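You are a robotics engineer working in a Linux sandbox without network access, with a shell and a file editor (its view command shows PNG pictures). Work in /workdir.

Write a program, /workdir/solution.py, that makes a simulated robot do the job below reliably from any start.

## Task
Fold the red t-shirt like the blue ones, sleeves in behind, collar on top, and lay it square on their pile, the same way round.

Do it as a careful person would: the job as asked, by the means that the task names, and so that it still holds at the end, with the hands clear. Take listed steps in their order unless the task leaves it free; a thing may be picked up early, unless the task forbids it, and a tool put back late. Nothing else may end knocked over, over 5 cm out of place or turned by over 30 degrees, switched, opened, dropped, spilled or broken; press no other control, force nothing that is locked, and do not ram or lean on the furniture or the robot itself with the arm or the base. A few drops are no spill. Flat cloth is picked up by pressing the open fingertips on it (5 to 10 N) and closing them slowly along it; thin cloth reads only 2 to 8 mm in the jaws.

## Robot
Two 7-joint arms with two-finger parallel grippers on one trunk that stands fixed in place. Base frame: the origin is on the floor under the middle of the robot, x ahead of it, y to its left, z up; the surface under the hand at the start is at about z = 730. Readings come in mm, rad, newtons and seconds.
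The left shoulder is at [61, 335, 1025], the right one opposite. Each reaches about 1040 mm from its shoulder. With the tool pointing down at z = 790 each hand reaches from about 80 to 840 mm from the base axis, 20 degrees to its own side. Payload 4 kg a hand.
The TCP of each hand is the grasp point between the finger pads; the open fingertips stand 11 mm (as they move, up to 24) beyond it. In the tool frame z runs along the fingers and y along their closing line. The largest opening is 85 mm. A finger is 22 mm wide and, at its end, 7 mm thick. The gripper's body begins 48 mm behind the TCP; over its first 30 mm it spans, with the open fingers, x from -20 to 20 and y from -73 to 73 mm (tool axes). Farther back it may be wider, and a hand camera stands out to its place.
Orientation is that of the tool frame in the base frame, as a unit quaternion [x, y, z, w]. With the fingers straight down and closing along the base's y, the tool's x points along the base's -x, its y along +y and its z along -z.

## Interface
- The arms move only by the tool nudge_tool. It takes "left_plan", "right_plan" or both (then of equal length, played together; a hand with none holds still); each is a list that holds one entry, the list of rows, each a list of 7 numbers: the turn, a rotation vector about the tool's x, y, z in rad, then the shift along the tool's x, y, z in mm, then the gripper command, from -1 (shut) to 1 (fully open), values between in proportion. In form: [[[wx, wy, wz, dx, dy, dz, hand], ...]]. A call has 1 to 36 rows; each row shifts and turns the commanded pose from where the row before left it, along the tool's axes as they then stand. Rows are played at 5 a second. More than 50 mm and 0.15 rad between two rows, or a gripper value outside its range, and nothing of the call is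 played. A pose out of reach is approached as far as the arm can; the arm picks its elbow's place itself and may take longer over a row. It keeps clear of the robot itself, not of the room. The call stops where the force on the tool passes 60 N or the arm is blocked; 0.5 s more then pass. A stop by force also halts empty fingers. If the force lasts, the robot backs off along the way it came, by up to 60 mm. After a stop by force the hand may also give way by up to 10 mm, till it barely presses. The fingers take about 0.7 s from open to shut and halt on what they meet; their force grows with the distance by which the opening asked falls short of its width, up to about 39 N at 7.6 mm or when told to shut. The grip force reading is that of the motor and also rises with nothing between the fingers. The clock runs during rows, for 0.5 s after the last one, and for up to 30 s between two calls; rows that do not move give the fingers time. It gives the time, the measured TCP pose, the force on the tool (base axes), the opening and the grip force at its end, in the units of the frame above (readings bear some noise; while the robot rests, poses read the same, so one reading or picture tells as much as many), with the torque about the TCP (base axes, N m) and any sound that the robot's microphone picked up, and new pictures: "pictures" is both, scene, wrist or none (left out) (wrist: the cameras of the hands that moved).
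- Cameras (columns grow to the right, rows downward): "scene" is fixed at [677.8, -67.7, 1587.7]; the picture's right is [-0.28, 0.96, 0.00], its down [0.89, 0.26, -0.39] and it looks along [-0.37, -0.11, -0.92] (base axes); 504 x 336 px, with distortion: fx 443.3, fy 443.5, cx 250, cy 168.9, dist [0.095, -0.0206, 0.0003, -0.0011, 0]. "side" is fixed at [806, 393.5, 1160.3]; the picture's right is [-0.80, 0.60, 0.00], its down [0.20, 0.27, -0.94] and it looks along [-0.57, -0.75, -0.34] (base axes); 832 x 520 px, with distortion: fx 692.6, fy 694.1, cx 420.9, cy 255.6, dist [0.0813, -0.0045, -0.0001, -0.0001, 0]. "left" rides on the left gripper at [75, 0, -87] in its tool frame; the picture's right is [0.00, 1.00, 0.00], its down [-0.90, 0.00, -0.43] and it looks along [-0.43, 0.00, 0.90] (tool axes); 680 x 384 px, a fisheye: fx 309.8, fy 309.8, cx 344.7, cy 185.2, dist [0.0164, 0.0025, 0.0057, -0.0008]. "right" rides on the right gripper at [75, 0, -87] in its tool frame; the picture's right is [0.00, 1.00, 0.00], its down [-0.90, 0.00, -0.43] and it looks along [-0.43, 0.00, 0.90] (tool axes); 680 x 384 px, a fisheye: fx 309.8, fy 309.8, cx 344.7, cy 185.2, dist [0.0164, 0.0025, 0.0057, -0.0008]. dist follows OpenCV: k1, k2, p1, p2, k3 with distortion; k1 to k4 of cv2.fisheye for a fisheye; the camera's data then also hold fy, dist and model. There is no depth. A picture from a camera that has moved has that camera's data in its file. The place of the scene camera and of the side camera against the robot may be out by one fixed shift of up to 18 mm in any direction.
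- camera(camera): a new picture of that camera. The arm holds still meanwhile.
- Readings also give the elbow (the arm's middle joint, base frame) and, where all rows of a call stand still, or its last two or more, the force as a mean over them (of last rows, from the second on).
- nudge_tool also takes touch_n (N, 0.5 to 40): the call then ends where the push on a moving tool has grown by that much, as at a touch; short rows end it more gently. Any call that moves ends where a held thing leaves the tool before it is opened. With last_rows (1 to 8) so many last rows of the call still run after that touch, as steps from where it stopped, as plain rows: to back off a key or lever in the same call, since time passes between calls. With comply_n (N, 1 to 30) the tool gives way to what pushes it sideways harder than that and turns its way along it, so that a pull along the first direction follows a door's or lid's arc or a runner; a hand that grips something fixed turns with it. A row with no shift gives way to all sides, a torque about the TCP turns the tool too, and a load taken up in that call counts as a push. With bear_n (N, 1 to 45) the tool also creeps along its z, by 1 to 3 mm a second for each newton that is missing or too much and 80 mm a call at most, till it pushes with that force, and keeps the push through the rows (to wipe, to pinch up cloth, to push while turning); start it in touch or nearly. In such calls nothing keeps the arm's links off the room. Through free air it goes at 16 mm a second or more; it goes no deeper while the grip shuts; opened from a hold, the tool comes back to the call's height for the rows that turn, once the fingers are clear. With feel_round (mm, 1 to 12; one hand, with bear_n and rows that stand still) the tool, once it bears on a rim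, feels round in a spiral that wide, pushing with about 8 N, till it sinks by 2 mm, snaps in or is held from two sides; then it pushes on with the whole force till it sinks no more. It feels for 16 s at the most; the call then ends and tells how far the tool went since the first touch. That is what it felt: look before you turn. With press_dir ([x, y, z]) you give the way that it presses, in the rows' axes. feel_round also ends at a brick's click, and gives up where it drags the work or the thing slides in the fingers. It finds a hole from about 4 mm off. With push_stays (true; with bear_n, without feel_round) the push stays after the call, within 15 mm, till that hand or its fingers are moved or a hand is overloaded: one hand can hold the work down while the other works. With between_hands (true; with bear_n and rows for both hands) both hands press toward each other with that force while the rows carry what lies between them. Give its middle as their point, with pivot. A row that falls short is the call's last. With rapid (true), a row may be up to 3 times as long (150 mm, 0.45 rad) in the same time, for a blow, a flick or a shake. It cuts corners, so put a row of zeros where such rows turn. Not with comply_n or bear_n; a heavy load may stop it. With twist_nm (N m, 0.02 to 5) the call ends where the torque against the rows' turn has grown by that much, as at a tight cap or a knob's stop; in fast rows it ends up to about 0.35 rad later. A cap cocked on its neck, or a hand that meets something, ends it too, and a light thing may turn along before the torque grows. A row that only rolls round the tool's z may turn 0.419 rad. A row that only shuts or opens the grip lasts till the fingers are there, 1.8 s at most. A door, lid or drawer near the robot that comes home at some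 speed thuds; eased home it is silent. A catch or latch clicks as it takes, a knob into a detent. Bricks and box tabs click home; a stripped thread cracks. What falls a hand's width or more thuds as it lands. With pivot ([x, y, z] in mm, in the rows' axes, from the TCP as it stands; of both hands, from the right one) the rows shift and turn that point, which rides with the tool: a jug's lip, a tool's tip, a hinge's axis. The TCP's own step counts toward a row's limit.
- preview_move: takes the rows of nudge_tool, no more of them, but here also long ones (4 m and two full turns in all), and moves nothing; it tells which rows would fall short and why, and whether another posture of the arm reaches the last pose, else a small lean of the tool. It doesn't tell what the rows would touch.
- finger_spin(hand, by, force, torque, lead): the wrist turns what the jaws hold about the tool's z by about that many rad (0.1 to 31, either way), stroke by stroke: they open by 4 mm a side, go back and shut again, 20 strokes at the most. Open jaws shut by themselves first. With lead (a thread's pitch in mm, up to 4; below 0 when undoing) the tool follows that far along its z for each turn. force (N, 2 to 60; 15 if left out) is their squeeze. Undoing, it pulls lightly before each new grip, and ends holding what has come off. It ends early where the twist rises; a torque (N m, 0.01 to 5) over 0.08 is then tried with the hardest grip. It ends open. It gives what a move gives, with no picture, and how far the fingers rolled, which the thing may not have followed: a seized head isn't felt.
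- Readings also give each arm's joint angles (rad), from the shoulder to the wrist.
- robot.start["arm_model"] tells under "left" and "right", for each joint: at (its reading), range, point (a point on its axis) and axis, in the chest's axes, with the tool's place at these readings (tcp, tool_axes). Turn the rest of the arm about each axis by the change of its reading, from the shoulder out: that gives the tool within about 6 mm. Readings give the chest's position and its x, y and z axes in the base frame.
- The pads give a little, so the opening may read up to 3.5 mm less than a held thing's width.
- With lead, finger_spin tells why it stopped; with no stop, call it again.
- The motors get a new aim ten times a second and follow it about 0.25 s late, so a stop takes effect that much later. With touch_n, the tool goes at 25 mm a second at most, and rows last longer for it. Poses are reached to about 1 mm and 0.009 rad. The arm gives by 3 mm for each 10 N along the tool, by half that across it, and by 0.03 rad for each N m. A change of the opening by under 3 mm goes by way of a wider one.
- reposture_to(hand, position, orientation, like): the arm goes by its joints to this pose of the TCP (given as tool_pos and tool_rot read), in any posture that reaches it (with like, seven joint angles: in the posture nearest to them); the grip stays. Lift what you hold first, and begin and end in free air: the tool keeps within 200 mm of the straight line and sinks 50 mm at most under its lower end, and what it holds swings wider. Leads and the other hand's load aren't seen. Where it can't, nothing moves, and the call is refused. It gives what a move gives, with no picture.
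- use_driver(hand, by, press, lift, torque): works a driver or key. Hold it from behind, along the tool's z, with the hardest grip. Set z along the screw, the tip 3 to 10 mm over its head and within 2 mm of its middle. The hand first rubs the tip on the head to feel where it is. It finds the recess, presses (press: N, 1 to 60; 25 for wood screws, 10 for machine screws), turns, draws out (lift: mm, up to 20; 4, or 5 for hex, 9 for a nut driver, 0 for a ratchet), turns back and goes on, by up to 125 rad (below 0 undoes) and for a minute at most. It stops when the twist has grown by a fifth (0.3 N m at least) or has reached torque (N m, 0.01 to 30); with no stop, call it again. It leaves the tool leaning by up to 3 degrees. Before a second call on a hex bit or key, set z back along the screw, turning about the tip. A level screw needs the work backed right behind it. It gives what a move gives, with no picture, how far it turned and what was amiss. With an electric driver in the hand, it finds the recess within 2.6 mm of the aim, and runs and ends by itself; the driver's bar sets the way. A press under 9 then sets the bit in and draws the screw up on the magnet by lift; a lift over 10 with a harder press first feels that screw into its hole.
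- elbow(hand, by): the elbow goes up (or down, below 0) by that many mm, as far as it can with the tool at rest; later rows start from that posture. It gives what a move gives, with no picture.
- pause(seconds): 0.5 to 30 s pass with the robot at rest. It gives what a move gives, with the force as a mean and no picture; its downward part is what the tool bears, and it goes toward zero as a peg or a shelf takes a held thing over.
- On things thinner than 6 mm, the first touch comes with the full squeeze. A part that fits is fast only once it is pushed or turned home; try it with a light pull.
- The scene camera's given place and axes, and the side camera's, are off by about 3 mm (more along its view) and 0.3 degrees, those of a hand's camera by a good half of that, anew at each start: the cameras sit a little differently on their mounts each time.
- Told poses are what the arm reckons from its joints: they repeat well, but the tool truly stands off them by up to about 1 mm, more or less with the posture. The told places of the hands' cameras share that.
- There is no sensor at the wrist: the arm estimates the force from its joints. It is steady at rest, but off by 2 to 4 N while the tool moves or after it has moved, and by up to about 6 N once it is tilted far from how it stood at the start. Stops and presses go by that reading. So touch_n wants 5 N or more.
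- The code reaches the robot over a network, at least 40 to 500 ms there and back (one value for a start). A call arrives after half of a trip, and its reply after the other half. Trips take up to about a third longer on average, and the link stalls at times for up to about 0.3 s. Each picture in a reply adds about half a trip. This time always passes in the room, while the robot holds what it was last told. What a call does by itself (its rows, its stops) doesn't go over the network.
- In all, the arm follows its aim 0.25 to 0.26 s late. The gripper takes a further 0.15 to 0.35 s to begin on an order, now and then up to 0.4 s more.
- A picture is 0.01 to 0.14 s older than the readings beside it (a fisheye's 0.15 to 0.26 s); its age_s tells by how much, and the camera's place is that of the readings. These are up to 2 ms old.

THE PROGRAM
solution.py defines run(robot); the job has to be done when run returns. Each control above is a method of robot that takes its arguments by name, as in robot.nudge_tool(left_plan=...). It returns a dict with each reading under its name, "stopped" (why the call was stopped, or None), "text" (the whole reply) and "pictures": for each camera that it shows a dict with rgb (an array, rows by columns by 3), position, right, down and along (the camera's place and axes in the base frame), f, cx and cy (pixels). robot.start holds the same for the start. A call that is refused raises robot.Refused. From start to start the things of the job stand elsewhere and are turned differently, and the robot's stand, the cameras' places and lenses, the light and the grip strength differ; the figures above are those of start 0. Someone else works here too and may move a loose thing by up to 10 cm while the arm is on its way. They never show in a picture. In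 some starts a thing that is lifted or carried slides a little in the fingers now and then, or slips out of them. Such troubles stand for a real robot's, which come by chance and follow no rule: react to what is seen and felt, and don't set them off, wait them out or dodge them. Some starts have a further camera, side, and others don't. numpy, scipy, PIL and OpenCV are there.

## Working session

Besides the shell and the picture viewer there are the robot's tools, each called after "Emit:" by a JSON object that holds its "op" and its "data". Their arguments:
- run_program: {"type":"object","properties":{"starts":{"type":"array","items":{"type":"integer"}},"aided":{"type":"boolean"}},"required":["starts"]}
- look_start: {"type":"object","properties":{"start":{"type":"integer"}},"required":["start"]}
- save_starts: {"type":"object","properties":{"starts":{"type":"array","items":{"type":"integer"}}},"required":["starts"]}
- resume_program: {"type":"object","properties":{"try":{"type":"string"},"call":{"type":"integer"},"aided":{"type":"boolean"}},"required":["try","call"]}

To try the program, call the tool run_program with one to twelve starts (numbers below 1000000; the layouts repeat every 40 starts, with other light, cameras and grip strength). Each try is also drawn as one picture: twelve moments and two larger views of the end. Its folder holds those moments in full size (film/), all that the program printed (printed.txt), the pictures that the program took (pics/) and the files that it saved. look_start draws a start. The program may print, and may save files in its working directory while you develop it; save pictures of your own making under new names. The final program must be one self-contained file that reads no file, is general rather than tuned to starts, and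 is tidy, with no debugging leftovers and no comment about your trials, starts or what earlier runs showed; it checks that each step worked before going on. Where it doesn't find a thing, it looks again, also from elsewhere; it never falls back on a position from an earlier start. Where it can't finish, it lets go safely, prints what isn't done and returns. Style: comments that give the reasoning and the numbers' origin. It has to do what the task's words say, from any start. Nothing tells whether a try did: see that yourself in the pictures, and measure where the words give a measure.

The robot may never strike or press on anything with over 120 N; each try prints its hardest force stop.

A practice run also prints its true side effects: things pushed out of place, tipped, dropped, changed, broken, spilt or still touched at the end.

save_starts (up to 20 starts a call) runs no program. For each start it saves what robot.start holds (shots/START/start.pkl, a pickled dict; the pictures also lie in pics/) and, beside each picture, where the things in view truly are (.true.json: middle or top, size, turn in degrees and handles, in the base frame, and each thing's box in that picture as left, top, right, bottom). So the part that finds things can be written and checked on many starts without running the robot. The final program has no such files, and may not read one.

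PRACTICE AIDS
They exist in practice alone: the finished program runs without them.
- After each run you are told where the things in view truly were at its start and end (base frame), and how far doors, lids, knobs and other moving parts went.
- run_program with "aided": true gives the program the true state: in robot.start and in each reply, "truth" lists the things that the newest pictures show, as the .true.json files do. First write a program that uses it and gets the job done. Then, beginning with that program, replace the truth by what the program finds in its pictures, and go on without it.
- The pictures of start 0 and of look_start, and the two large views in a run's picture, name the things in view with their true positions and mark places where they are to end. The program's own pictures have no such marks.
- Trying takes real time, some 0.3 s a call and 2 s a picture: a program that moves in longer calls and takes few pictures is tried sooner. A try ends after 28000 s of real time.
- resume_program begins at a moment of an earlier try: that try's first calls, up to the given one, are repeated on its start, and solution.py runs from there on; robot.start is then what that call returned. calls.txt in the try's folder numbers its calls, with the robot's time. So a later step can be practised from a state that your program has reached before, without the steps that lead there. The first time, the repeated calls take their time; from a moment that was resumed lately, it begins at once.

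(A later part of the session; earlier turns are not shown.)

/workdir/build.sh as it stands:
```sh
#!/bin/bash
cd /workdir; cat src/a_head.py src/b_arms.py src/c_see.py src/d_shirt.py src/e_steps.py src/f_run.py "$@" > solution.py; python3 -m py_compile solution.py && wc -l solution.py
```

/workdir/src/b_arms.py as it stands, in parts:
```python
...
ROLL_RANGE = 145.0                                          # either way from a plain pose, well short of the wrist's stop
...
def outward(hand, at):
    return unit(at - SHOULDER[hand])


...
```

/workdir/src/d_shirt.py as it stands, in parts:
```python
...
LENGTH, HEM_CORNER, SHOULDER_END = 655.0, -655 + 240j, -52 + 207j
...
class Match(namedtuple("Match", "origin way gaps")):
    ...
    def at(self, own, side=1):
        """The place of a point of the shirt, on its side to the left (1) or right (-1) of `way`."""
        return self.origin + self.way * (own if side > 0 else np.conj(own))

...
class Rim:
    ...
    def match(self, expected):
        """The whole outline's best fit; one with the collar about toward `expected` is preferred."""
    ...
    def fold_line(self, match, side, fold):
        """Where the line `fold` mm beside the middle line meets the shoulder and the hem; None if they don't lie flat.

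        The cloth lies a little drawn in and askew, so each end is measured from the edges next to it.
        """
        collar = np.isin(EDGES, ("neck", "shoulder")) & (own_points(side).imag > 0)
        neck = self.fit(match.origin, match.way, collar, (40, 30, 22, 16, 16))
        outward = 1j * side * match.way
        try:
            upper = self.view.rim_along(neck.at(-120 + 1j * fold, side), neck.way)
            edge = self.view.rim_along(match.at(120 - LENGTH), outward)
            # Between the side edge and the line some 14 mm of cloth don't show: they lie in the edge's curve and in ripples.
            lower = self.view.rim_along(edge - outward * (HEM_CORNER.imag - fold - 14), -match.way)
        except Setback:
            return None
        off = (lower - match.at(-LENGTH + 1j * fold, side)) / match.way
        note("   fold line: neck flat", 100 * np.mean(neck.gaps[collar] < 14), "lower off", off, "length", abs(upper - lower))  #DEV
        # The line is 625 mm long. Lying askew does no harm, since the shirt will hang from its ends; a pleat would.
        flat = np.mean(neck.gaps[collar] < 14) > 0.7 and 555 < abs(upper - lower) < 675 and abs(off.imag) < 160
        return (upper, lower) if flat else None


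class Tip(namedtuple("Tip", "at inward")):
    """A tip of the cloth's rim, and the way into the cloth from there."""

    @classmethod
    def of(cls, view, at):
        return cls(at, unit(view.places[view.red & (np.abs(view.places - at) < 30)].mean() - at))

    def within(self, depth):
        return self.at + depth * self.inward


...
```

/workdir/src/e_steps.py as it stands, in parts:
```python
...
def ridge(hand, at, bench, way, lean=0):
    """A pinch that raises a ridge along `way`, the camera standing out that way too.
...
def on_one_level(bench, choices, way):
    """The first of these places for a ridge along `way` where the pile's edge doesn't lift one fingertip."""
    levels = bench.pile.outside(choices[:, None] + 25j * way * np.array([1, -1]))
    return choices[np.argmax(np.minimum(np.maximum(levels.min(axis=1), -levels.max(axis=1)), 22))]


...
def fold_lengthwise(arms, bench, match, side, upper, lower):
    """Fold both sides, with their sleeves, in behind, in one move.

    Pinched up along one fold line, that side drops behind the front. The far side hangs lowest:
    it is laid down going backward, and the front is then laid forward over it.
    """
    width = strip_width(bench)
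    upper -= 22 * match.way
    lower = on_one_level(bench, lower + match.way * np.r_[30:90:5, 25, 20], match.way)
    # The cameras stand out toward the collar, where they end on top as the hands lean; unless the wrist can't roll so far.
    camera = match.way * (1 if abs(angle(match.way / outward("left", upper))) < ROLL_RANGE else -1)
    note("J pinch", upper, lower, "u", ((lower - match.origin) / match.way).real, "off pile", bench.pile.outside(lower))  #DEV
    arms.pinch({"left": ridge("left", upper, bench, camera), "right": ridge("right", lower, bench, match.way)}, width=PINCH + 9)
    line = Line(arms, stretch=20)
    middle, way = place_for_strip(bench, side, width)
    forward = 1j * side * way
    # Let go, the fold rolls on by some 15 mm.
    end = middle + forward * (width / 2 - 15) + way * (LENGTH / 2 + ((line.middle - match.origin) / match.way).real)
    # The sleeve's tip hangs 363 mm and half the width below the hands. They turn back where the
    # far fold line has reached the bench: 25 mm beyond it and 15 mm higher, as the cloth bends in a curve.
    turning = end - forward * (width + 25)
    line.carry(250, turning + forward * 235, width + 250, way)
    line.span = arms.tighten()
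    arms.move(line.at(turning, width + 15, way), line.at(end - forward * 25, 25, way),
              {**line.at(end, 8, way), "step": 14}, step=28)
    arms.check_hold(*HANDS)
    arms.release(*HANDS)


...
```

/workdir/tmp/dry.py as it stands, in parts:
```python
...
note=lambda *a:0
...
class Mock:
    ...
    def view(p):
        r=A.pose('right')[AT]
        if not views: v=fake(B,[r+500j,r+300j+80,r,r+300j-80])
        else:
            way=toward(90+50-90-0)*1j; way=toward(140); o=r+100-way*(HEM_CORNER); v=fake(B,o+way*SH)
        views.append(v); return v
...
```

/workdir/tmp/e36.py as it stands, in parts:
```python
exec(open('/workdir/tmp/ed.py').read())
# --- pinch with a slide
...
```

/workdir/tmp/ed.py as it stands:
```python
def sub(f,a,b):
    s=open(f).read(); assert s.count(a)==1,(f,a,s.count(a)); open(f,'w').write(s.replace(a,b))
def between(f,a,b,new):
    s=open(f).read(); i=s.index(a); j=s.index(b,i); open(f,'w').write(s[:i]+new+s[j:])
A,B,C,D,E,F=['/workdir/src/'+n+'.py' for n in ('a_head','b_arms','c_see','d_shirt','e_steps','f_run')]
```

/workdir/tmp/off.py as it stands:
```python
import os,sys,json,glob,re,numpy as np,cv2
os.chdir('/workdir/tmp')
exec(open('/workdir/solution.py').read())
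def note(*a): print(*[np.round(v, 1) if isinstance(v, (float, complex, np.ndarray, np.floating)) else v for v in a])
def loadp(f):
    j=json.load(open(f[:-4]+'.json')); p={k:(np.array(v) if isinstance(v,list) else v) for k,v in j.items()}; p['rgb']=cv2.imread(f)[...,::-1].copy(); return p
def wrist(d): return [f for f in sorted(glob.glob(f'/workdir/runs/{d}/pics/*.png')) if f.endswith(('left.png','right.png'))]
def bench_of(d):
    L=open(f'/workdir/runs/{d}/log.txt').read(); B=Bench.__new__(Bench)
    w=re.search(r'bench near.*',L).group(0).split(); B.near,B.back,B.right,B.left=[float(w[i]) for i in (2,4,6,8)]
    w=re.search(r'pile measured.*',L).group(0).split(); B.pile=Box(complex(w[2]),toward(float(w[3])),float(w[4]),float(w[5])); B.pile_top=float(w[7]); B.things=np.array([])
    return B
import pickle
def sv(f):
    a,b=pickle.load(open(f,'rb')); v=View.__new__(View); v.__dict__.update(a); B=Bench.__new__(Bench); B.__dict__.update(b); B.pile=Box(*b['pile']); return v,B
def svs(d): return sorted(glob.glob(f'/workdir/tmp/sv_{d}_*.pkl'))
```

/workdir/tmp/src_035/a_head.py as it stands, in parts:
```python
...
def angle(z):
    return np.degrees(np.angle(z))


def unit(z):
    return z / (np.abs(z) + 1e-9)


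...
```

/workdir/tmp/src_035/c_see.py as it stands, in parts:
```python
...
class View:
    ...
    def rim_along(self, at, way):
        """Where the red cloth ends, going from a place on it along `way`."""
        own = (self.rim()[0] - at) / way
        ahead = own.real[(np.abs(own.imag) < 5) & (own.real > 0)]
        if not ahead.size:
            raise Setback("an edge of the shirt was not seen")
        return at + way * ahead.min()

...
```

View /workdir/tmp/a.png

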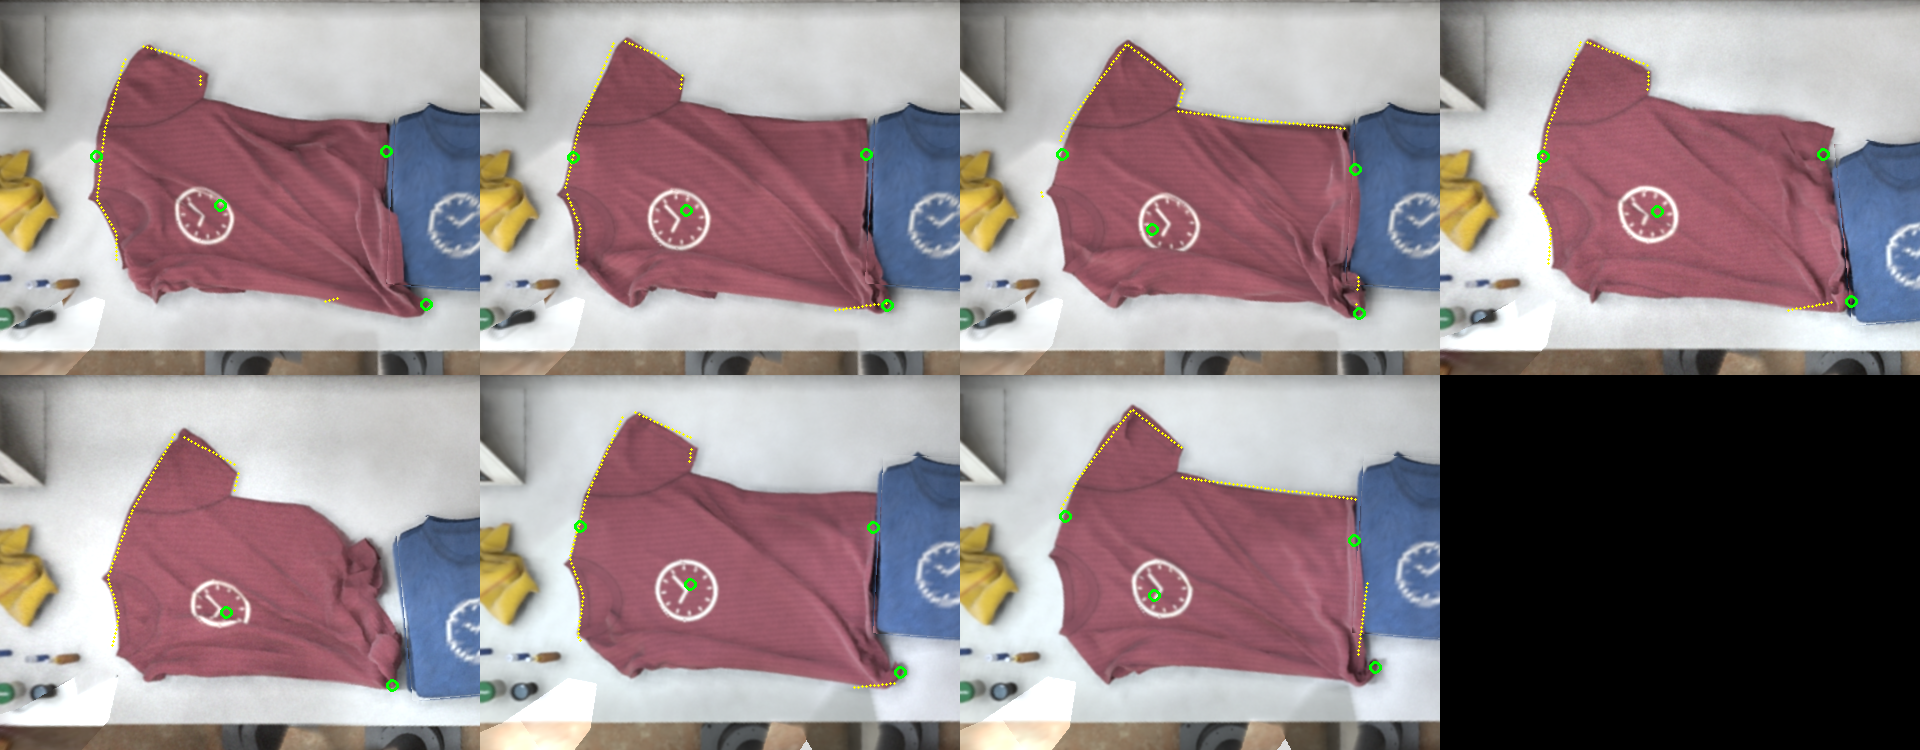

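```bash
cd /workdir; cat > tmp/e37.py <<'E'
exec(open('/workdir/tmp/ed.py').read())
between(D,'''            edge = self.view.rim_along(match.at(120''','''class Tip''','''            above, edge = (self.view.rim_along(match.at(up - LENGTH), outward) for up in (260, 130))
            way = unit(above - edge)
            # Between the side edge and the line some 12 mm of cloth don't show: they lie in the edge's curve and in ripples.
            lower = self.view.rim_along(edge - 1j * side * way * (HEM_CORNER.imag - fold - 12), -way)
        except Setback:
            return None
        note("   fold line: neck flat", 100 * np.mean(neck.gaps[collar] < 14), "askew", angle(way / match.way), angle((upper - lower) / way), "length", abs(upper - lower))  #DEV
        # The line is 625 mm long. Lying a little askew does no harm, since the shirt will hang from its ends.
        flat = np.mean(neck.gaps[collar] < 14) > 0.7 and 550 < abs(upper - lower) < 675 and abs(angle((upper - lower) / way)) < 14
        return (upper, lower) if flat else None


''')
between(E,'''    upper -= 22 * match.way''','''    note("J pinch"''','''    up = unit(upper - lower)
    upper -= 22 * up
    lower = on_one_level(bench, lower + up * np.r_[30:90:5, 25, 20], up)
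    # The cameras stand out toward the collar, where they end on top as the hands lean; unless the wrist can't roll so far.
    camera = up * (1 if abs(angle(up / outward("left", upper))) < ROLL_RANGE else -1)
''')
sub(E,'ridge("right", lower, bench, match.way)','ridge("right", lower, bench, up)')
E
python3 tmp/e37.py && ./build.sh && python3 tmp/t36.py | grep -v -- "^   ->"; sed -n 70,120p tmp/dry.py; python3 tmp/dry.py 1 3 17 34 20 12 2>&1 | tail -20
```

```text
1299 solution.py
035_start200 top_05see 106 94    fold line: neck flat 100.0 askew -8.7 2.7 length 597.2
035_start204 top_05see 92 83    fold line: neck flat 100.0 askew 2.9 1.3 length 584.6
035_start206 top_05see 124 87    fold line: neck flat 100.0 askew 1.8 -0.4 length 615.6
035_start208 top_05see 78 107    fold line: neck flat 100.0 askew -18.6 0.7 length 579.6
035_start208 top_08see 96 98    fold line: neck flat 100.0 askew -11.9 2.2 length 584.6
035_start208 top_11see 96 84    fold line: neck flat 100.0 askew 3.9 -0.2 length 586.2
035_start211 top_05see 101 100    fold line: neck flat 100.0 askew -16.1 4.8 length 561.5
035_start211 top_08see 92 91    fold line: neck flat 100.0 askew -31.2 18.6 length 521.1
035_start214 top_05see 123 88    fold line: neck flat 100.0 askew 1.1 0.8 length 621.4
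035_start218 top_05see 106 95    fold line: neck flat 100.0 askew -9.8 2.9 length 598.8
035_start220 top_05see 111 92    fold line: neck flat 100.0 askew -1.2 -1.9 length 613.2
035_start226 top_05see 107 87    fold line: neck flat 100.0 askew 2.6 0.0 length 607.6
035_start226 top_13see 77 119    -> False
035_start228 top_05see 99 93    fold line: neck flat 100.0 askew -1.3 -2.5 length 590.3
035_start228 top_06see 91 91    fold line: neck flat 100.0 askew 1.3 -4.5 length 588.0
035_start234 top_05see 100 96    fold line: neck flat 100.0 askew -6.7 -1.1 length 588.0
035_start234 top_08see 91 83    fold line: neck flat 100.0 askew 0.5 1.6 length 580.5
035_start239 top_05see 100 85    fold line: neck flat 100.0 askew -3.7 3.4 length 584.7
        out.append(m['t'])
        if bad or '-v' in sys.argv: print(i,KNOWN[i][1],name,e,{k:round(float(v)) for k,v in m.items() if k!='near'})
    def survey():
        B.look_over()
    stage('survey',survey)
    views=[]
    def view(p):
        r=A.pose('right')[AT]
        if not views: v=fake(B,[r+500j,r+300j+80,r,r+300j-80])
        else:
            way=toward(90+50-90-0)*1j; way=toward(140); o=r+100-way*(HEM_CORNER); v=fake(B,o+way*SH)
        views.append(v); return v
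    B.view=view
    stage('open',lambda:open_out(A,B,spot('right',complex(*KNOWN[i][0])-40-120j,B,toward(i*37))))
    stage('survey',survey)
    M=Match(complex(B.near+272,B.left-65+95),1j,np.zeros(len(POINTS)))
    views.clear(); at=M.at(HEM_CORNER+50-30j,-1)
    if lean_needed('right',at,0)>=45: print(i,'far corner out of reach')
    stage('again',lambda:open_out(A,B,spot('right',at,B,toward(135))))
    stage('survey',survey)
    stage('pass',lambda:pass_on(A,B,complex(max(B.near+50,330)+480,B.left-130)))
    stage('survey',survey)
    stage('J',lambda:fold_lengthwise(A,B,M,-1,M.at(-26+143j,-1),M.at(-625+150j,-1)))
    stage('survey',survey)
    mid,way=place_for_strip(B,-1,260); S=Box(mid,way,675.,280.)
    if '-s' in sys.argv: print(i,KNOWN[i][1],np.round(mid-complex(B.near,B.left)),round(angle(way)))
    stage('cross',lambda:fold_across(A,B,fake(B,S.corners()[[0,1,3,2]]),S))
    stage('survey',survey)
    P=Box(S.at(S.length/2-388-235+188),way,376.,290.)
    stage('lay',lambda:lay_on_pile(A,B,fake(B,P.corners()[[0,1,3,2]]),P))
    for end,Q in ((-1,Box(B.pile.at(85+10j),B.pile.way,300.,300.)),(1,Box(B.pile.at(-8+8j),B.pile.way,352.,300.))):
        stage('survey',survey)
        stage('mend%d'%end,lambda:draw_square(A,B,fake(B,Q.corners()[[0,1,3,2]]),end))
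    stage('survey',survey)
    return out
if __name__=='__main__':
    ids=[int(a) for a in sys.argv[1:] if a[0]!='-'] or range(40)
    for i in ids: t=go(i)
    print(np.round(t))
20 [331, 170] mend-1  {'arm': -13, 'wall': 50, 'key': 266, 'table': 69, 'far': 711, 't': 14, 'roll': 0, 'lean': 36, 'front': 413}
20 [331, 170] survey  {'arm': 12, 'wall': 50, 'key': 302, 'table': 212, 'far': 684, 't': 7, 'roll': 0, 'lean': 31, 'front': 200}
[ 6. 76.  6. 76.  6. 16.  6. 28.  7. 18.  6. 20.  7. 14.  7. 12.  7.]
```

```bash
cd /workdir; cp -r src tmp/src_036
```

```text
(no output)
```

Emit:
{"op": "run_program", "data": {"starts": [241,243,245,247,249,250,252,255,257,263,267,277], "aided": true}}

```text
start 241: the program ran to its end; ended at 392 s after 119 calls; force stops 0; side effects: none; picture: runs/036_start241/film.png
truly, at the start (base frame, mm): red t-shirt middle [510.0, -159.0, 769.0], its own corners (two of the hem, then the upper outer ends) [[458.0, -281.0, 732.0], [488.0, -204.0, 732.0], [577.0, -176.0, 731.0], [383.0, -230.0, 731.0]], the middle of its top edge [527.0, -39.0, 732.0], 14% lying open; folded blue t-shirt middle [552.0, -473.0, 759.0], turned -95.0 degrees; folded blue t-shirt middle [568.0, -476.0, 739.0], turned -98.0 degrees; winding key middle [381.0, 320.0, 774.0], turned -90.0 degrees; eye loupe middle [316.0, 370.0, 748.0], turned -90.0 degrees; blue cell middle [381.0, 380.0, 755.0], turned -90.0 degrees
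truly, at the end (base frame, mm): red t-shirt middle [645.0, -168.0, 745.0], its own corners (two of the hem, then the upper outer ends) [[326.0, 43.0, 743.0], [436.0, 15.0, 731.0], [706.0, -471.0, 774.0], [548.0, -108.0, 731.0]], the middle of its top edge [778.0, -375.0, 732.0], 37% lying open; folded blue t-shirt middle [554.0, -475.0, 759.0], turned -95.0 degrees; folded blue t-shirt middle [568.0, -477.0, 739.0], turned -98.0 degrees

start 243: the program ran to its end; ended at 451 s after 148 calls; force stops 0; side effects: none; picture: runs/036_start243/film.png
truly, at the start (base frame, mm): red t-shirt middle [546.0, -11.0, 769.0], its own corners (two of the hem, then the upper outer ends) [[495.0, -133.0, 732.0], [524.0, -56.0, 732.0], [613.0, -27.0, 731.0], [420.0, -83.0, 731.0]], the middle of its top edge [562.0, 110.0, 732.0], 14% lying open; folded blue t-shirt middle [539.0, -388.0, 759.0], turned -87.0 degrees; folded blue t-shirt middle [554.0, -380.0, 739.0], turned -90.0 degrees; winding key middle [381.0, 420.0, 774.0], turned -90.0 degrees
truly, at the end (base frame, mm): red t-shirt middle [635.0, -150.0, 747.0], its own corners (two of the hem, then the upper outer ends) [[344.0, 65.0, 745.0], [499.0, 40.0, 734.0], [727.0, -403.0, 770.0], [460.0, -143.0, 736.0]], the middle of its top edge [722.0, -377.0, 774.0], 35% lying open; folded blue t-shirt middle [539.0, -387.0, 759.0], turned -87.0 degrees; folded blue t-shirt middle [554.0, -380.0, 739.0], turned -90.0 degrees

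start 245: the program ran to its end; ended at 478 s after 151 calls; force stops 0; side effects: none; picture: runs/036_start245/film.png
truly, at the start (base frame, mm): red t-shirt middle [509.0, 85.0, 769.0], its own corners (two of the hem, then the upper outer ends) [[436.0, -25.0, 732.0], [479.0, 45.0, 732.0], [572.0, 56.0, 731.0], [372.0, 37.0, 731.0]], the middle of its top edge [547.0, 200.0, 732.0], 14% lying open; folded blue t-shirt middle [551.0, -299.0, 759.0], turned -88.0 degrees; folded blue t-shirt middle [568.0, -294.0, 739.0], turned -91.0 degrees; winding key middle [381.0, 520.0, 774.0], turned -90.0 degrees; blue cell middle [381.0, 580.0, 755.0], turned -90.0 degrees
truly, at the end (base frame, mm): red t-shirt middle [541.0, 184.0, 738.0], its own corners (two of the hem, then the upper outer ends) [[334.0, -175.0, 736.0], [714.0, -109.0, 732.0], [862.0, 365.0, 743.0], [417.0, 330.0, 731.0]], the middle of its top edge [513.0, 486.0, 732.0], 70% lying open; folded blue t-shirt middle [551.0, -299.0, 759.0], turned -88.0 degrees; folded blue t-shirt middle [568.0, -294.0, 739.0], turned -91.0 degrees

start 247: the program ran to its end; ended at 401 s after 112 calls; force stops 1, the hardest at 277 N; side effects: none; picture: runs/036_start247/film.png
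truly, at the start (base frame, mm): red t-shirt middle [456.0, 30.0, 769.0], its own corners (two of the hem, then the upper outer ends) [[360.0, -61.0, 732.0], [418.0, -2.0, 732.0], [511.0, -12.0, 731.0], [312.0, 15.0, 731.0]], the middle of its top edge [520.0, 133.0, 732.0], 14% lying open; folded blue t-shirt middle [525.0, -317.0, 759.0], turned -83.0 degrees; folded blue t-shirt middle [540.0, -304.0, 739.0], turned -86.0 degrees; winding key middle [331.0, 470.0, 774.0], turned -90.0 degrees
truly, at the end (base frame, mm): red t-shirt middle [435.0, 72.0, 746.0], its own corners (two of the hem, then the upper outer ends) [[486.0, 181.0, 741.0], [550.0, 117.0, 732.0], [490.0, 158.0, 768.0], [483.0, 104.0, 748.0]], the middle of its top edge [553.0, 215.0, 733.0], 27% lying open; folded blue t-shirt middle [525.0, -317.0, 759.0], turned -83.0 degrees; folded blue t-shirt middle [540.0, -304.0, 739.0], turned -86.0 degrees
Trying again, since a move was stopped: stopped in row 4 (right hand): the force on the tool passed its limit at 277 N (the readings are from after the stop); the commanded pose is now the measured one.
Trying again, since the right hand holds no cloth.
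Trying again, since the right hand holds no cloth.
Trying again, since the right hand holds no cloth.
Trying again, since the right hand holds no cloth.
Trying again, since the right hand holds no cloth.

start 249: the program ran to its end; ended at 433 s after 130 calls; force stops 0; side effects: none; picture: runs/036_start249/film.png
truly, at the start (base frame, mm): red t-shirt middle [543.0, -49.0, 769.0], its own corners (two of the hem, then the upper outer ends) [[541.0, -182.0, 732.0], [540.0, -99.0, 732.0], [612.0, -40.0, 731.0], [453.0, -163.0, 731.0]], the middle of its top edge [514.0, 69.0, 732.0], 14% lying open; folded blue t-shirt middle [472.0, -406.0, 759.0], turned -89.0 degrees; folded blue t-shirt middle [489.0, -402.0, 739.0], turned -92.0 degrees
truly, at the end (base frame, mm): red t-shirt middle [654.0, -172.0, 744.0], its own corners (two of the hem, then the upper outer ends) [[342.0, 50.0, 732.0], [443.0, -17.0, 731.0], [749.0, -338.0, 737.0], [517.0, -129.0, 731.0]], the middle of its top edge [771.0, -397.0, 732.0], 32% lying open; folded blue t-shirt middle [472.0, -406.0, 759.0], turned -89.0 degrees; folded blue t-shirt middle [489.0, -402.0, 739.0], turned -92.0 degrees

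start 250: the program ran to its end; ended at 472 s after 156 calls; force stops 0; side effects: none; picture: runs/036_start250/film.png
truly, at the start (base frame, mm): red t-shirt middle [469.0, -209.0, 769.0], its own corners (two of the hem, then the upper outer ends) [[415.0, -330.0, 732.0], [446.0, -253.0, 732.0], [535.0, -227.0, 731.0], [341.0, -279.0, 731.0]], the middle of its top edge [488.0, -89.0, 732.0], 14% lying open; folded blue t-shirt middle [481.0, -516.0, 759.0], turned -95.0 degrees; folded blue t-shirt middle [497.0, -519.0, 739.0], turned -98.0 degrees; winding key middle [331.0, 270.0, 774.0], turned -90.0 degrees; blue cell middle [331.0, 330.0, 755.0], turned -90.0 degrees; eye loupe middle [266.0, 320.0, 748.0], turned -90.0 degrees
truly, at the end (base frame, mm): red t-shirt middle [608.0, -216.0, 741.0], its own corners (two of the hem, then the upper outer ends) [[325.0, -12.0, 740.0], [502.0, -125.0, 739.0], [851.0, -533.0, 746.0], [417.0, -48.0, 731.0]], the middle of its top edge [532.0, -388.0, 767.0], 43% lying open; folded blue t-shirt middle [488.0, -525.0, 759.0], turned -94.0 degrees; folded blue t-shirt middle [499.0, -522.0, 739.0], turned -98.0 degrees
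Trying again, since the left hand holds no cloth.

start 252: the program ran to its end; ended at 418 s after 128 calls; force stops 0; side effects: none; picture: runs/036_start252/film.png
truly, at the start (base frame, mm): red t-shirt middle [491.0, 78.0, 769.0], its own corners (two of the hem, then the upper outer ends) [[452.0, -48.0, 732.0], [474.0, 31.0, 732.0], [560.0, 68.0, 731.0], [373.0, -6.0, 731.0]], the middle of its top edge [496.0, 200.0, 732.0], 14% lying open; folded blue t-shirt middle [479.0, -264.0, 759.0], turned -93.0 degrees; folded blue t-shirt middle [496.0, -265.0, 739.0], turned -96.0 degrees; winding key middle [381.0, 520.0, 774.0], turned -90.0 degrees
truly, at the end (base frame, mm): red t-shirt middle [601.0, 43.0, 745.0], its own corners (two of the hem, then the upper outer ends) [[307.0, 275.0, 755.0], [424.0, 290.0, 731.0], [611.0, -249.0, 775.0], [533.0, 32.0, 731.0]], the middle of its top edge [803.0, -106.0, 732.0], 38% lying open; folded blue t-shirt middle [479.0, -264.0, 759.0], turned -93.0 degrees; folded blue t-shirt middle [496.0, -265.0, 739.0], turned -96.0 degrees

start 255: the program ran to its end; ended at 444 s after 135 calls; force stops 0; side effects: none; picture: runs/036_start255/film.png
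truly, at the start (base frame, mm): red t-shirt middle [513.0, 42.0, 769.0], its own corners (two of the hem, then the upper outer ends) [[511.0, -91.0, 732.0], [510.0, -8.0, 732.0], [582.0, 51.0, 731.0], [423.0, -72.0, 731.0]], the middle of its top edge [485.0, 160.0, 732.0], 14% lying open; folded blue t-shirt middle [438.0, -304.0, 759.0], turned -90.0 degrees; folded blue t-shirt middle [455.0, -301.0, 739.0], turned -93.0 degrees; winding key middle [331.0, 470.0, 774.0], turned -90.0 degrees; blue cell middle [331.0, 530.0, 755.0], turned -90.0 degrees
truly, at the end (base frame, mm): red t-shirt middle [560.0, 91.0, 742.0], its own corners (two of the hem, then the upper outer ends) [[380.0, 2.0, 736.0], [737.0, -179.0, 735.0], [612.0, 55.0, 731.0], [437.0, 273.0, 736.0]], the middle of its top edge [460.0, 202.0, 757.0], 42% lying open; folded blue t-shirt middle [438.0, -304.0, 759.0], turned -90.0 degrees; folded blue t-shirt middle [455.0, -301.0, 739.0], turned -93.0 degrees
Trying again, since a move was stopped: stopped in row 3 (left hand): the held thing left the tool; the commanded pose is now the measured one.

start 257: the program ran to its end; ended at 391 s after 129 calls; force stops 0; side effects: none; picture: runs/036_start257/film.png
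truly, at the start (base frame, mm): red t-shirt middle [474.0, -204.0, 769.0], its own corners (two of the hem, then the upper outer ends) [[375.0, -292.0, 732.0], [435.0, -235.0, 732.0], [527.0, -248.0, 731.0], [329.0, -215.0, 731.0]], the middle of its top edge [541.0, -103.0, 732.0], 14% lying open; folded blue t-shirt middle [531.0, -594.0, 759.0], turned -89.0 degrees; folded blue t-shirt middle [548.0, -589.0, 739.0], turned -92.0 degrees; winding key middle [381.0, 220.0, 774.0], turned -90.0 degrees; eye loupe middle [316.0, 270.0, 748.0], turned -90.0 degrees; blue cell middle [381.0, 280.0, 755.0], turned -90.0 degrees; grease pot middle [316.0, 340.0, 749.0], turned -90.0 degrees; blue cell middle [391.0, 355.0, 755.0], turned -90.0 degrees
truly, at the end (base frame, mm): red t-shirt middle [610.0, -281.0, 744.0], its own corners (two of the hem, then the upper outer ends) [[354.0, -67.0, 748.0], [559.0, -184.0, 731.0], [857.0, -592.0, 748.0], [390.0, -130.0, 731.0]], the middle of its top edge [532.0, -462.0, 773.0], 44% lying open; folded blue t-shirt middle [531.0, -594.0, 759.0], turned -89.0 degrees; folded blue t-shirt middle [548.0, -589.0, 739.0], turned -92.0 degrees
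Trying again, since a move was stopped: stopped in row 4 (left hand): the held thing left the tool; the commanded pose is now the measured one.
While putting the shirt down, the left hand did not get to its place.
Trying again, since the left hand holds no cloth.

start 263: the program ran to its end; ended at 462 s after 153 calls; force stops 0; side effects: none; picture: runs/036_start263/film.png
truly, at the start (base frame, mm): red t-shirt middle [434.0, 46.0, 769.0], its own corners (two of the hem, then the upper outer ends) [[409.0, -84.0, 732.0], [422.0, -3.0, 732.0], [503.0, 43.0, 731.0], [326.0, -51.0, 731.0]], the middle of its top edge [427.0, 167.0, 732.0], 14% lying open; folded blue t-shirt middle [438.0, -327.0, 759.0], turned -82.0 degrees; folded blue t-shirt middle [452.0, -313.0, 739.0], turned -85.0 degrees; winding key middle [331.0, 470.0, 774.0], turned -90.0 degrees
truly, at the end (base frame, mm): red t-shirt middle [583.0, -27.0, 740.0], its own corners (two of the hem, then the upper outer ends) [[283.0, 202.0, 741.0], [492.0, 45.0, 736.0], [847.0, -333.0, 737.0], [383.0, 136.0, 731.0]], the middle of its top edge [540.0, -198.0, 772.0], 40% lying open; folded blue t-shirt middle [438.0, -327.0, 759.0], turned -82.0 degrees; folded blue t-shirt middle [452.0, -313.0, 739.0], turned -85.0 degrees
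Trying again, since the left hand holds no cloth.

start 267: the program ran to its end; ended at 415 s after 118 calls; force stops 0; side effects: none; picture: runs/036_start267/film.png
truly, at the start (base frame, mm): red t-shirt middle [448.0, -35.0, 769.0], its own corners (two of the hem, then the upper outer ends) [[398.0, -158.0, 732.0], [426.0, -81.0, 732.0], [515.0, -52.0, 731.0], [323.0, -109.0, 731.0]], the middle of its top edge [463.0, 85.0, 732.0], 14% lying open; folded blue t-shirt middle [464.0, -405.0, 759.0], turned -96.0 degrees; folded blue t-shirt middle [481.0, -407.0, 739.0], turned -99.0 degrees; winding key middle [331.0, 370.0, 774.0], turned -90.0 degrees; blue cell middle [331.0, 430.0, 755.0], turned -90.0 degrees; duster middle [504.0, 483.0, 748.0], its own corners [[586.0, 547.0, 741.0], [595.0, 456.0, 737.0], [429.0, 489.0, 731.0], [486.0, 576.0, 731.0]], 25% lying open
truly, at the end (base frame, mm): red t-shirt middle [669.0, -180.0, 746.0], its own corners (two of the hem, then the upper outer ends) [[340.0, 55.0, 732.0], [500.0, -15.0, 731.0], [818.0, -461.0, 738.0], [610.0, -143.0, 733.0]], the middle of its top edge [850.0, -389.0, 751.0], 30% lying open; folded blue t-shirt middle [464.0, -405.0, 759.0], turned -96.0 degrees; folded blue t-shirt middle [481.0, -407.0, 739.0], turned -99.0 degrees

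start 277: the program ran to its end; ended at 470 s after 159 calls; force stops 0; side effects: none; picture: runs/036_start277/film.png
truly, at the start (base frame, mm): red t-shirt middle [609.0, 43.0, 769.0], its own corners (two of the hem, then the upper outer ends) [[589.0, -88.0, 732.0], [599.0, -6.0, 732.0], [679.0, 43.0, 731.0], [504.0, -57.0, 731.0]], the middle of its top edge [597.0, 164.0, 732.0], 14% lying open; folded blue t-shirt middle [611.0, -309.0, 759.0], turned -98.0 degrees; winding key middle [431.0, 470.0, 774.0], turned -90.0 degrees; folded blue t-shirt middle [628.0, -310.0, 739.0], turned -100.0 degrees
truly, at the end (base frame, mm): red t-shirt middle [595.0, -303.0, 781.0], its own corners (two of the hem, then the upper outer ends) [[730.0, -240.0, 776.0], [698.0, -430.0, 773.0], [671.0, -283.0, 792.0], [680.0, -322.0, 775.0]], the middle of its top edge [785.0, -298.0, 771.0], 31% lying open; folded blue t-shirt middle [612.0, -309.0, 759.0], turned -98.0 degrees; folded blue t-shirt middle [628.0, -310.0, 739.0], turned -100.0 degrees
Trying again, since a move was stopped: stopped in row 6 (right hand): the held thing left the tool; the commanded pose is now the measured one.
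Trying again, since a move was stopped: stopped in row 4 (left hand): the held thing left the tool; the commanded pose is now the measured one.
```

```bash
cd /workdir; grep -n -B22 -A12 "277 N" runs/036_start247/log.txt | head -70 | cut -c1-210
```

```text
94-  #52 nudge t=167.8 real=2177 L(785,319,504) r46 l36 o3.1 F3 sw5 R(361,-101,506) r45 l10 o3.1 F2 sw11 ey-323
95-   TIGHT 597.8 15.9
96-  #53 nudge t=169.4 real=2194 L(789,323,505) r45 l38 o3.1 F2 sw6 R(359,-103,506) r45 l10 o3.1 F3 sw11 ey-325
97-   TIGHT 605.8 17.0
98-  #54 nudge t=171.0 real=2214 L(791,325,503) r45 l38 o3.1 F4 sw5 R(355,-106,505) r44 l9 o3.1 F4 sw9 ey-326
99-   TIGHT 613.8 29.7
100-  #55 nudge t=177.5 real=2340 L(827,290,11) r45 l10 o3.1 F4 sw8 R(392,-144,11) r45 l0 o3.1 F5 sw59 ey-259
101-  #56 nudge t=181.1 real=2401 L(827,290,140) r45 l14 o41.3 F2 sw9 R(390,-144,139) r45 l0 o41.3 F1 sw60 ey-309
102-  #57 repos t=184.0 real=2404 L(826,290,139) r45 l14 o41.3 F3 sw8 R(361,-316,393) r4 l19 o41.3 F2 sw11 ey-331
103-  #58 nudge t=187.7 real=2407 L(334,200,392) r-26 l19 o85.2 F2 sw34 R(361,-316,393) r4 l19 o41.3 F2 sw11 ey-331
104-  #59 nudge t=189.7 real=2410 L(335,202,392) r-26 l19 o85.2 F1 sw34 R(361,-316,393) r3 l19 o85.2 F1 sw14 ey-330
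105-     truth [[260, -42, 736], [352, -126, 735], [627, 339, 737], [647, 228, 731], [753, 386, 732]] 0.5 758.0
106-  #60 nudge t=192.9 real=2415 L(661,194,393) r-13 l19 o85.2 F1 sw13 R(671,-315,393) r2 l19 o85.2 F1 sw7 ey-335
107-     truth [[260, -42, 736], [352, -126, 735], [627, 339, 737], [647, 228, 731], [753, 386, 732]] 0.5 758.0
108-pile (526.6-313.9j) 6.2 direct
109-SEE box (515.6+154.1j) 44.5 698.6 290.4 sticks [11.   2.2  9.4] print off (-9.2-19.4j) 100.0
110-STEP fold_across
111-cross way 44.8
112-  #61 nudge t=197.5 real=2425 L(427,200,15) r-45 l0 o54.0 F2 sw32 R(560,67,16) r-46 l0 o54.0 F1 sw10 ey-97
113-  #62 nudge t=202.3 real=2508 L(429,200,8) r-45 l0 o7.7 F8 sw32 R(562,70,6) r-45 l1 o7.9 F9 sw9 ey-97
114-  #63 nudge t=209.7 real=2635 L(261,34,13) r-45 l0 o7.2 F5 sw41 R(394,-98,13) r-45 l0 o7.7 F5 sw10 ey-173
115-  #64 nudge t=212.8 real=2726 L(256,35,50) r-46 l1 o51.6 F5 sw49 R(376,-117,70) r-45 l10 o0.0 F2 sw18 ey-178
116:     > stops so far: 1, the hardest at 277 N
117:     > stopped in row 4 (right hand): the force on the tool passed its limit at 277 N (the readings are from after the stop); the commanded pose is now the measured one
118:SETBACK a move was stopped: stopped in row 4 (right hand): the force on the tool passed its limit at 277 N (the readings are from after the stop); the commanded pose is now the measured one
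119-  #65 elbow t=213.9 real=2778 L(259,36,49) r-45 l1 o51.6 F1 sw48 R(355,-161,133) r-47 l15 o0.0 F1 sw25 ey-201
120-     > left hand out of reach, approached as far as the arm can: row 1
121:     > stops so far: 1, the hardest at 277 N
122-  #66 nudge t=215.7 real=2781 L(259,36,200) r-45 l0 o85.2 F1 sw35 R(355,-160,200) r-47 l15 o0.0 F1 sw21 ey-227
123:     > stops so far: 1, the hardest at 277 N
124-  #67 nudge t=218.5 real=2786 L(334,200,392) r-26 l19 o85.2 F1 sw13 R(354,-161,200) r-47 l15 o0.0 F1 sw21 ey-228
125:     > stops so far: 1, the hardest at 277 N
126-  #68 repos t=223.8 real=2794 L(334,200,392) r-26 l19 o85.2 F2 sw13 R(361,-316,393) r4 l19 o0.0 F2 sw10 ey-332
127:     > stops so far: 1, the hardest at 277 N
128-  #69 nudge t=225.2 real=2799 L(334,201,392) r-26 l19 o85.2 F2 sw14 R(361,-316,392) r3 l19 o0.0 F2 sw10 ey-332
129:     > stops so far: 1, the hardest at 277 N
130-     truth [[464, 195, 743], [568, 95, 732], [482, 166, 749], [480, 107, 737], [567, 206, 732]] 0.3 772.0
131-  #70 nudge t=228.3 real=2807 L(661,195,391) r-13 l19 o85.2 F2 sw3 R(671,-314,393) r2 l19 o0.0 F2 sw6 ey-334
132:     > stops so far: 1, the hardest at 277 N
133-     truth [[464, 195, 743], [568, 95, 732], [482, 166, 749], [480, 107, 737], [567, 206, 732]] 0.3 772.0
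134-pile (525.6-314j) 6.3 direct
135-SEE box (451.5+83.3j) 43.9 367.7 301.1 sticks [2.6 8.8 3.3] print off (0.1-23.9j) 99.9
136-STEP lay_on_pile
137-slide 14
138-  #71 nudge t=232.8 real=2824 L(379,190,14) r44 l16 o54.0 F2 sw40 R(552,11,14) r44 l16 o0.0 F2 sw37 ey-178
139:     > stops so far: 1, the hardest at 277 N
140-  #72 nudge t=243.1 real=3042 L(392,175,11) r44 l16 o10.1 F11 sw43 R(535,24,-15) r44 l16 o0.0 F6 sw39 ey-169
141:     > stops so far: 1, the hardest at 277 N
142-SETBACK the right hand holds no cloth
143-  #73 nudge t=245.1 real=3085 L(392,175,11) r44 l16 o10.1 F12 sw43 R(534,26,195) r44 l16 o0.0 F2 sw30 ey-181
144:     > stops so far: 1, the hardest at 277 N
145-  #74 nudge t=247.6 real=3128 L(391,178,137) r44 l16 o51.6 F2 sw15 R(534,26,195) r44 l16 o0.0 F2 sw30 ey-181
146:     > stops so far: 1, the hardest at 277 N
147-  #75 repos t=251.8 real=3134 L(391,178,137) r44 l16 o51.6 F2 sw15 R(361,-317,393) r4 l19 o0.0 F2 sw10 ey-333
148:     > stops so far: 1, the hardest at 277 N
149-  #76 nudge t=254.8 real=3139 L(334,200,393) r-26 l19 o85.2 F2 sw7 R(360,-316,393) r3 l19 o0.0 F2 sw9 ey-333
150:     > stops so far: 1, the hardest at 277 N
151-  #77 nudge t=256.3 real=3143 L(334,202,392) r-26 l19 o85.2 F2 sw8 R(360,-316,393) r3 l19 o0.0 F1 sw9 ey-333
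152:     > stops so far: 1, the hardest at 277 N
153-     truth [[466, 199, 743], [567, 105, 732], [479, 171, 751], [479, 112, 737], [563, 214, 732]] 0.3 773.0
154-  #78 nudge t=260.2 real=3151 L(662,193,392) r-14 l19 o85.2 F2 sw25 R(670,-314,393) r2 l19 o0.0 F0 sw4 ey-332
155:     > stops so far: 1, the hardest at 277 N
156-     truth [[466, 199, 743], [567, 105, 732], [479, 171, 751], [479, 112, 737], [563, 214, 732]] 0.3 773.0
157-pile (526.1-314.1j) 6.1 direct
158-SEE box (449.5+86.5j) 44.7 369.7 295.8 sticks [7.6 7.7 3.2] print off (-0.8-24.3j) 94.2
159-STEP lay_on_pile
160-slide 24
161-  #79 nudge t=264.7 real=3167 L(388,180,15) r45 l16 o54.0 F2 sw10 R(550,19,16) r45 l16 o0.0 F2 sw34 ey-170
162:     > stops so far: 1, the hardest at 277 N
163-  #80 nudge t=275.0 real=3359 L(407,159,10) r45 l16 o10.8 F11 sw11 R(526,39,-15) r45 l15 o0.0 F4 sw37 ey-157
```

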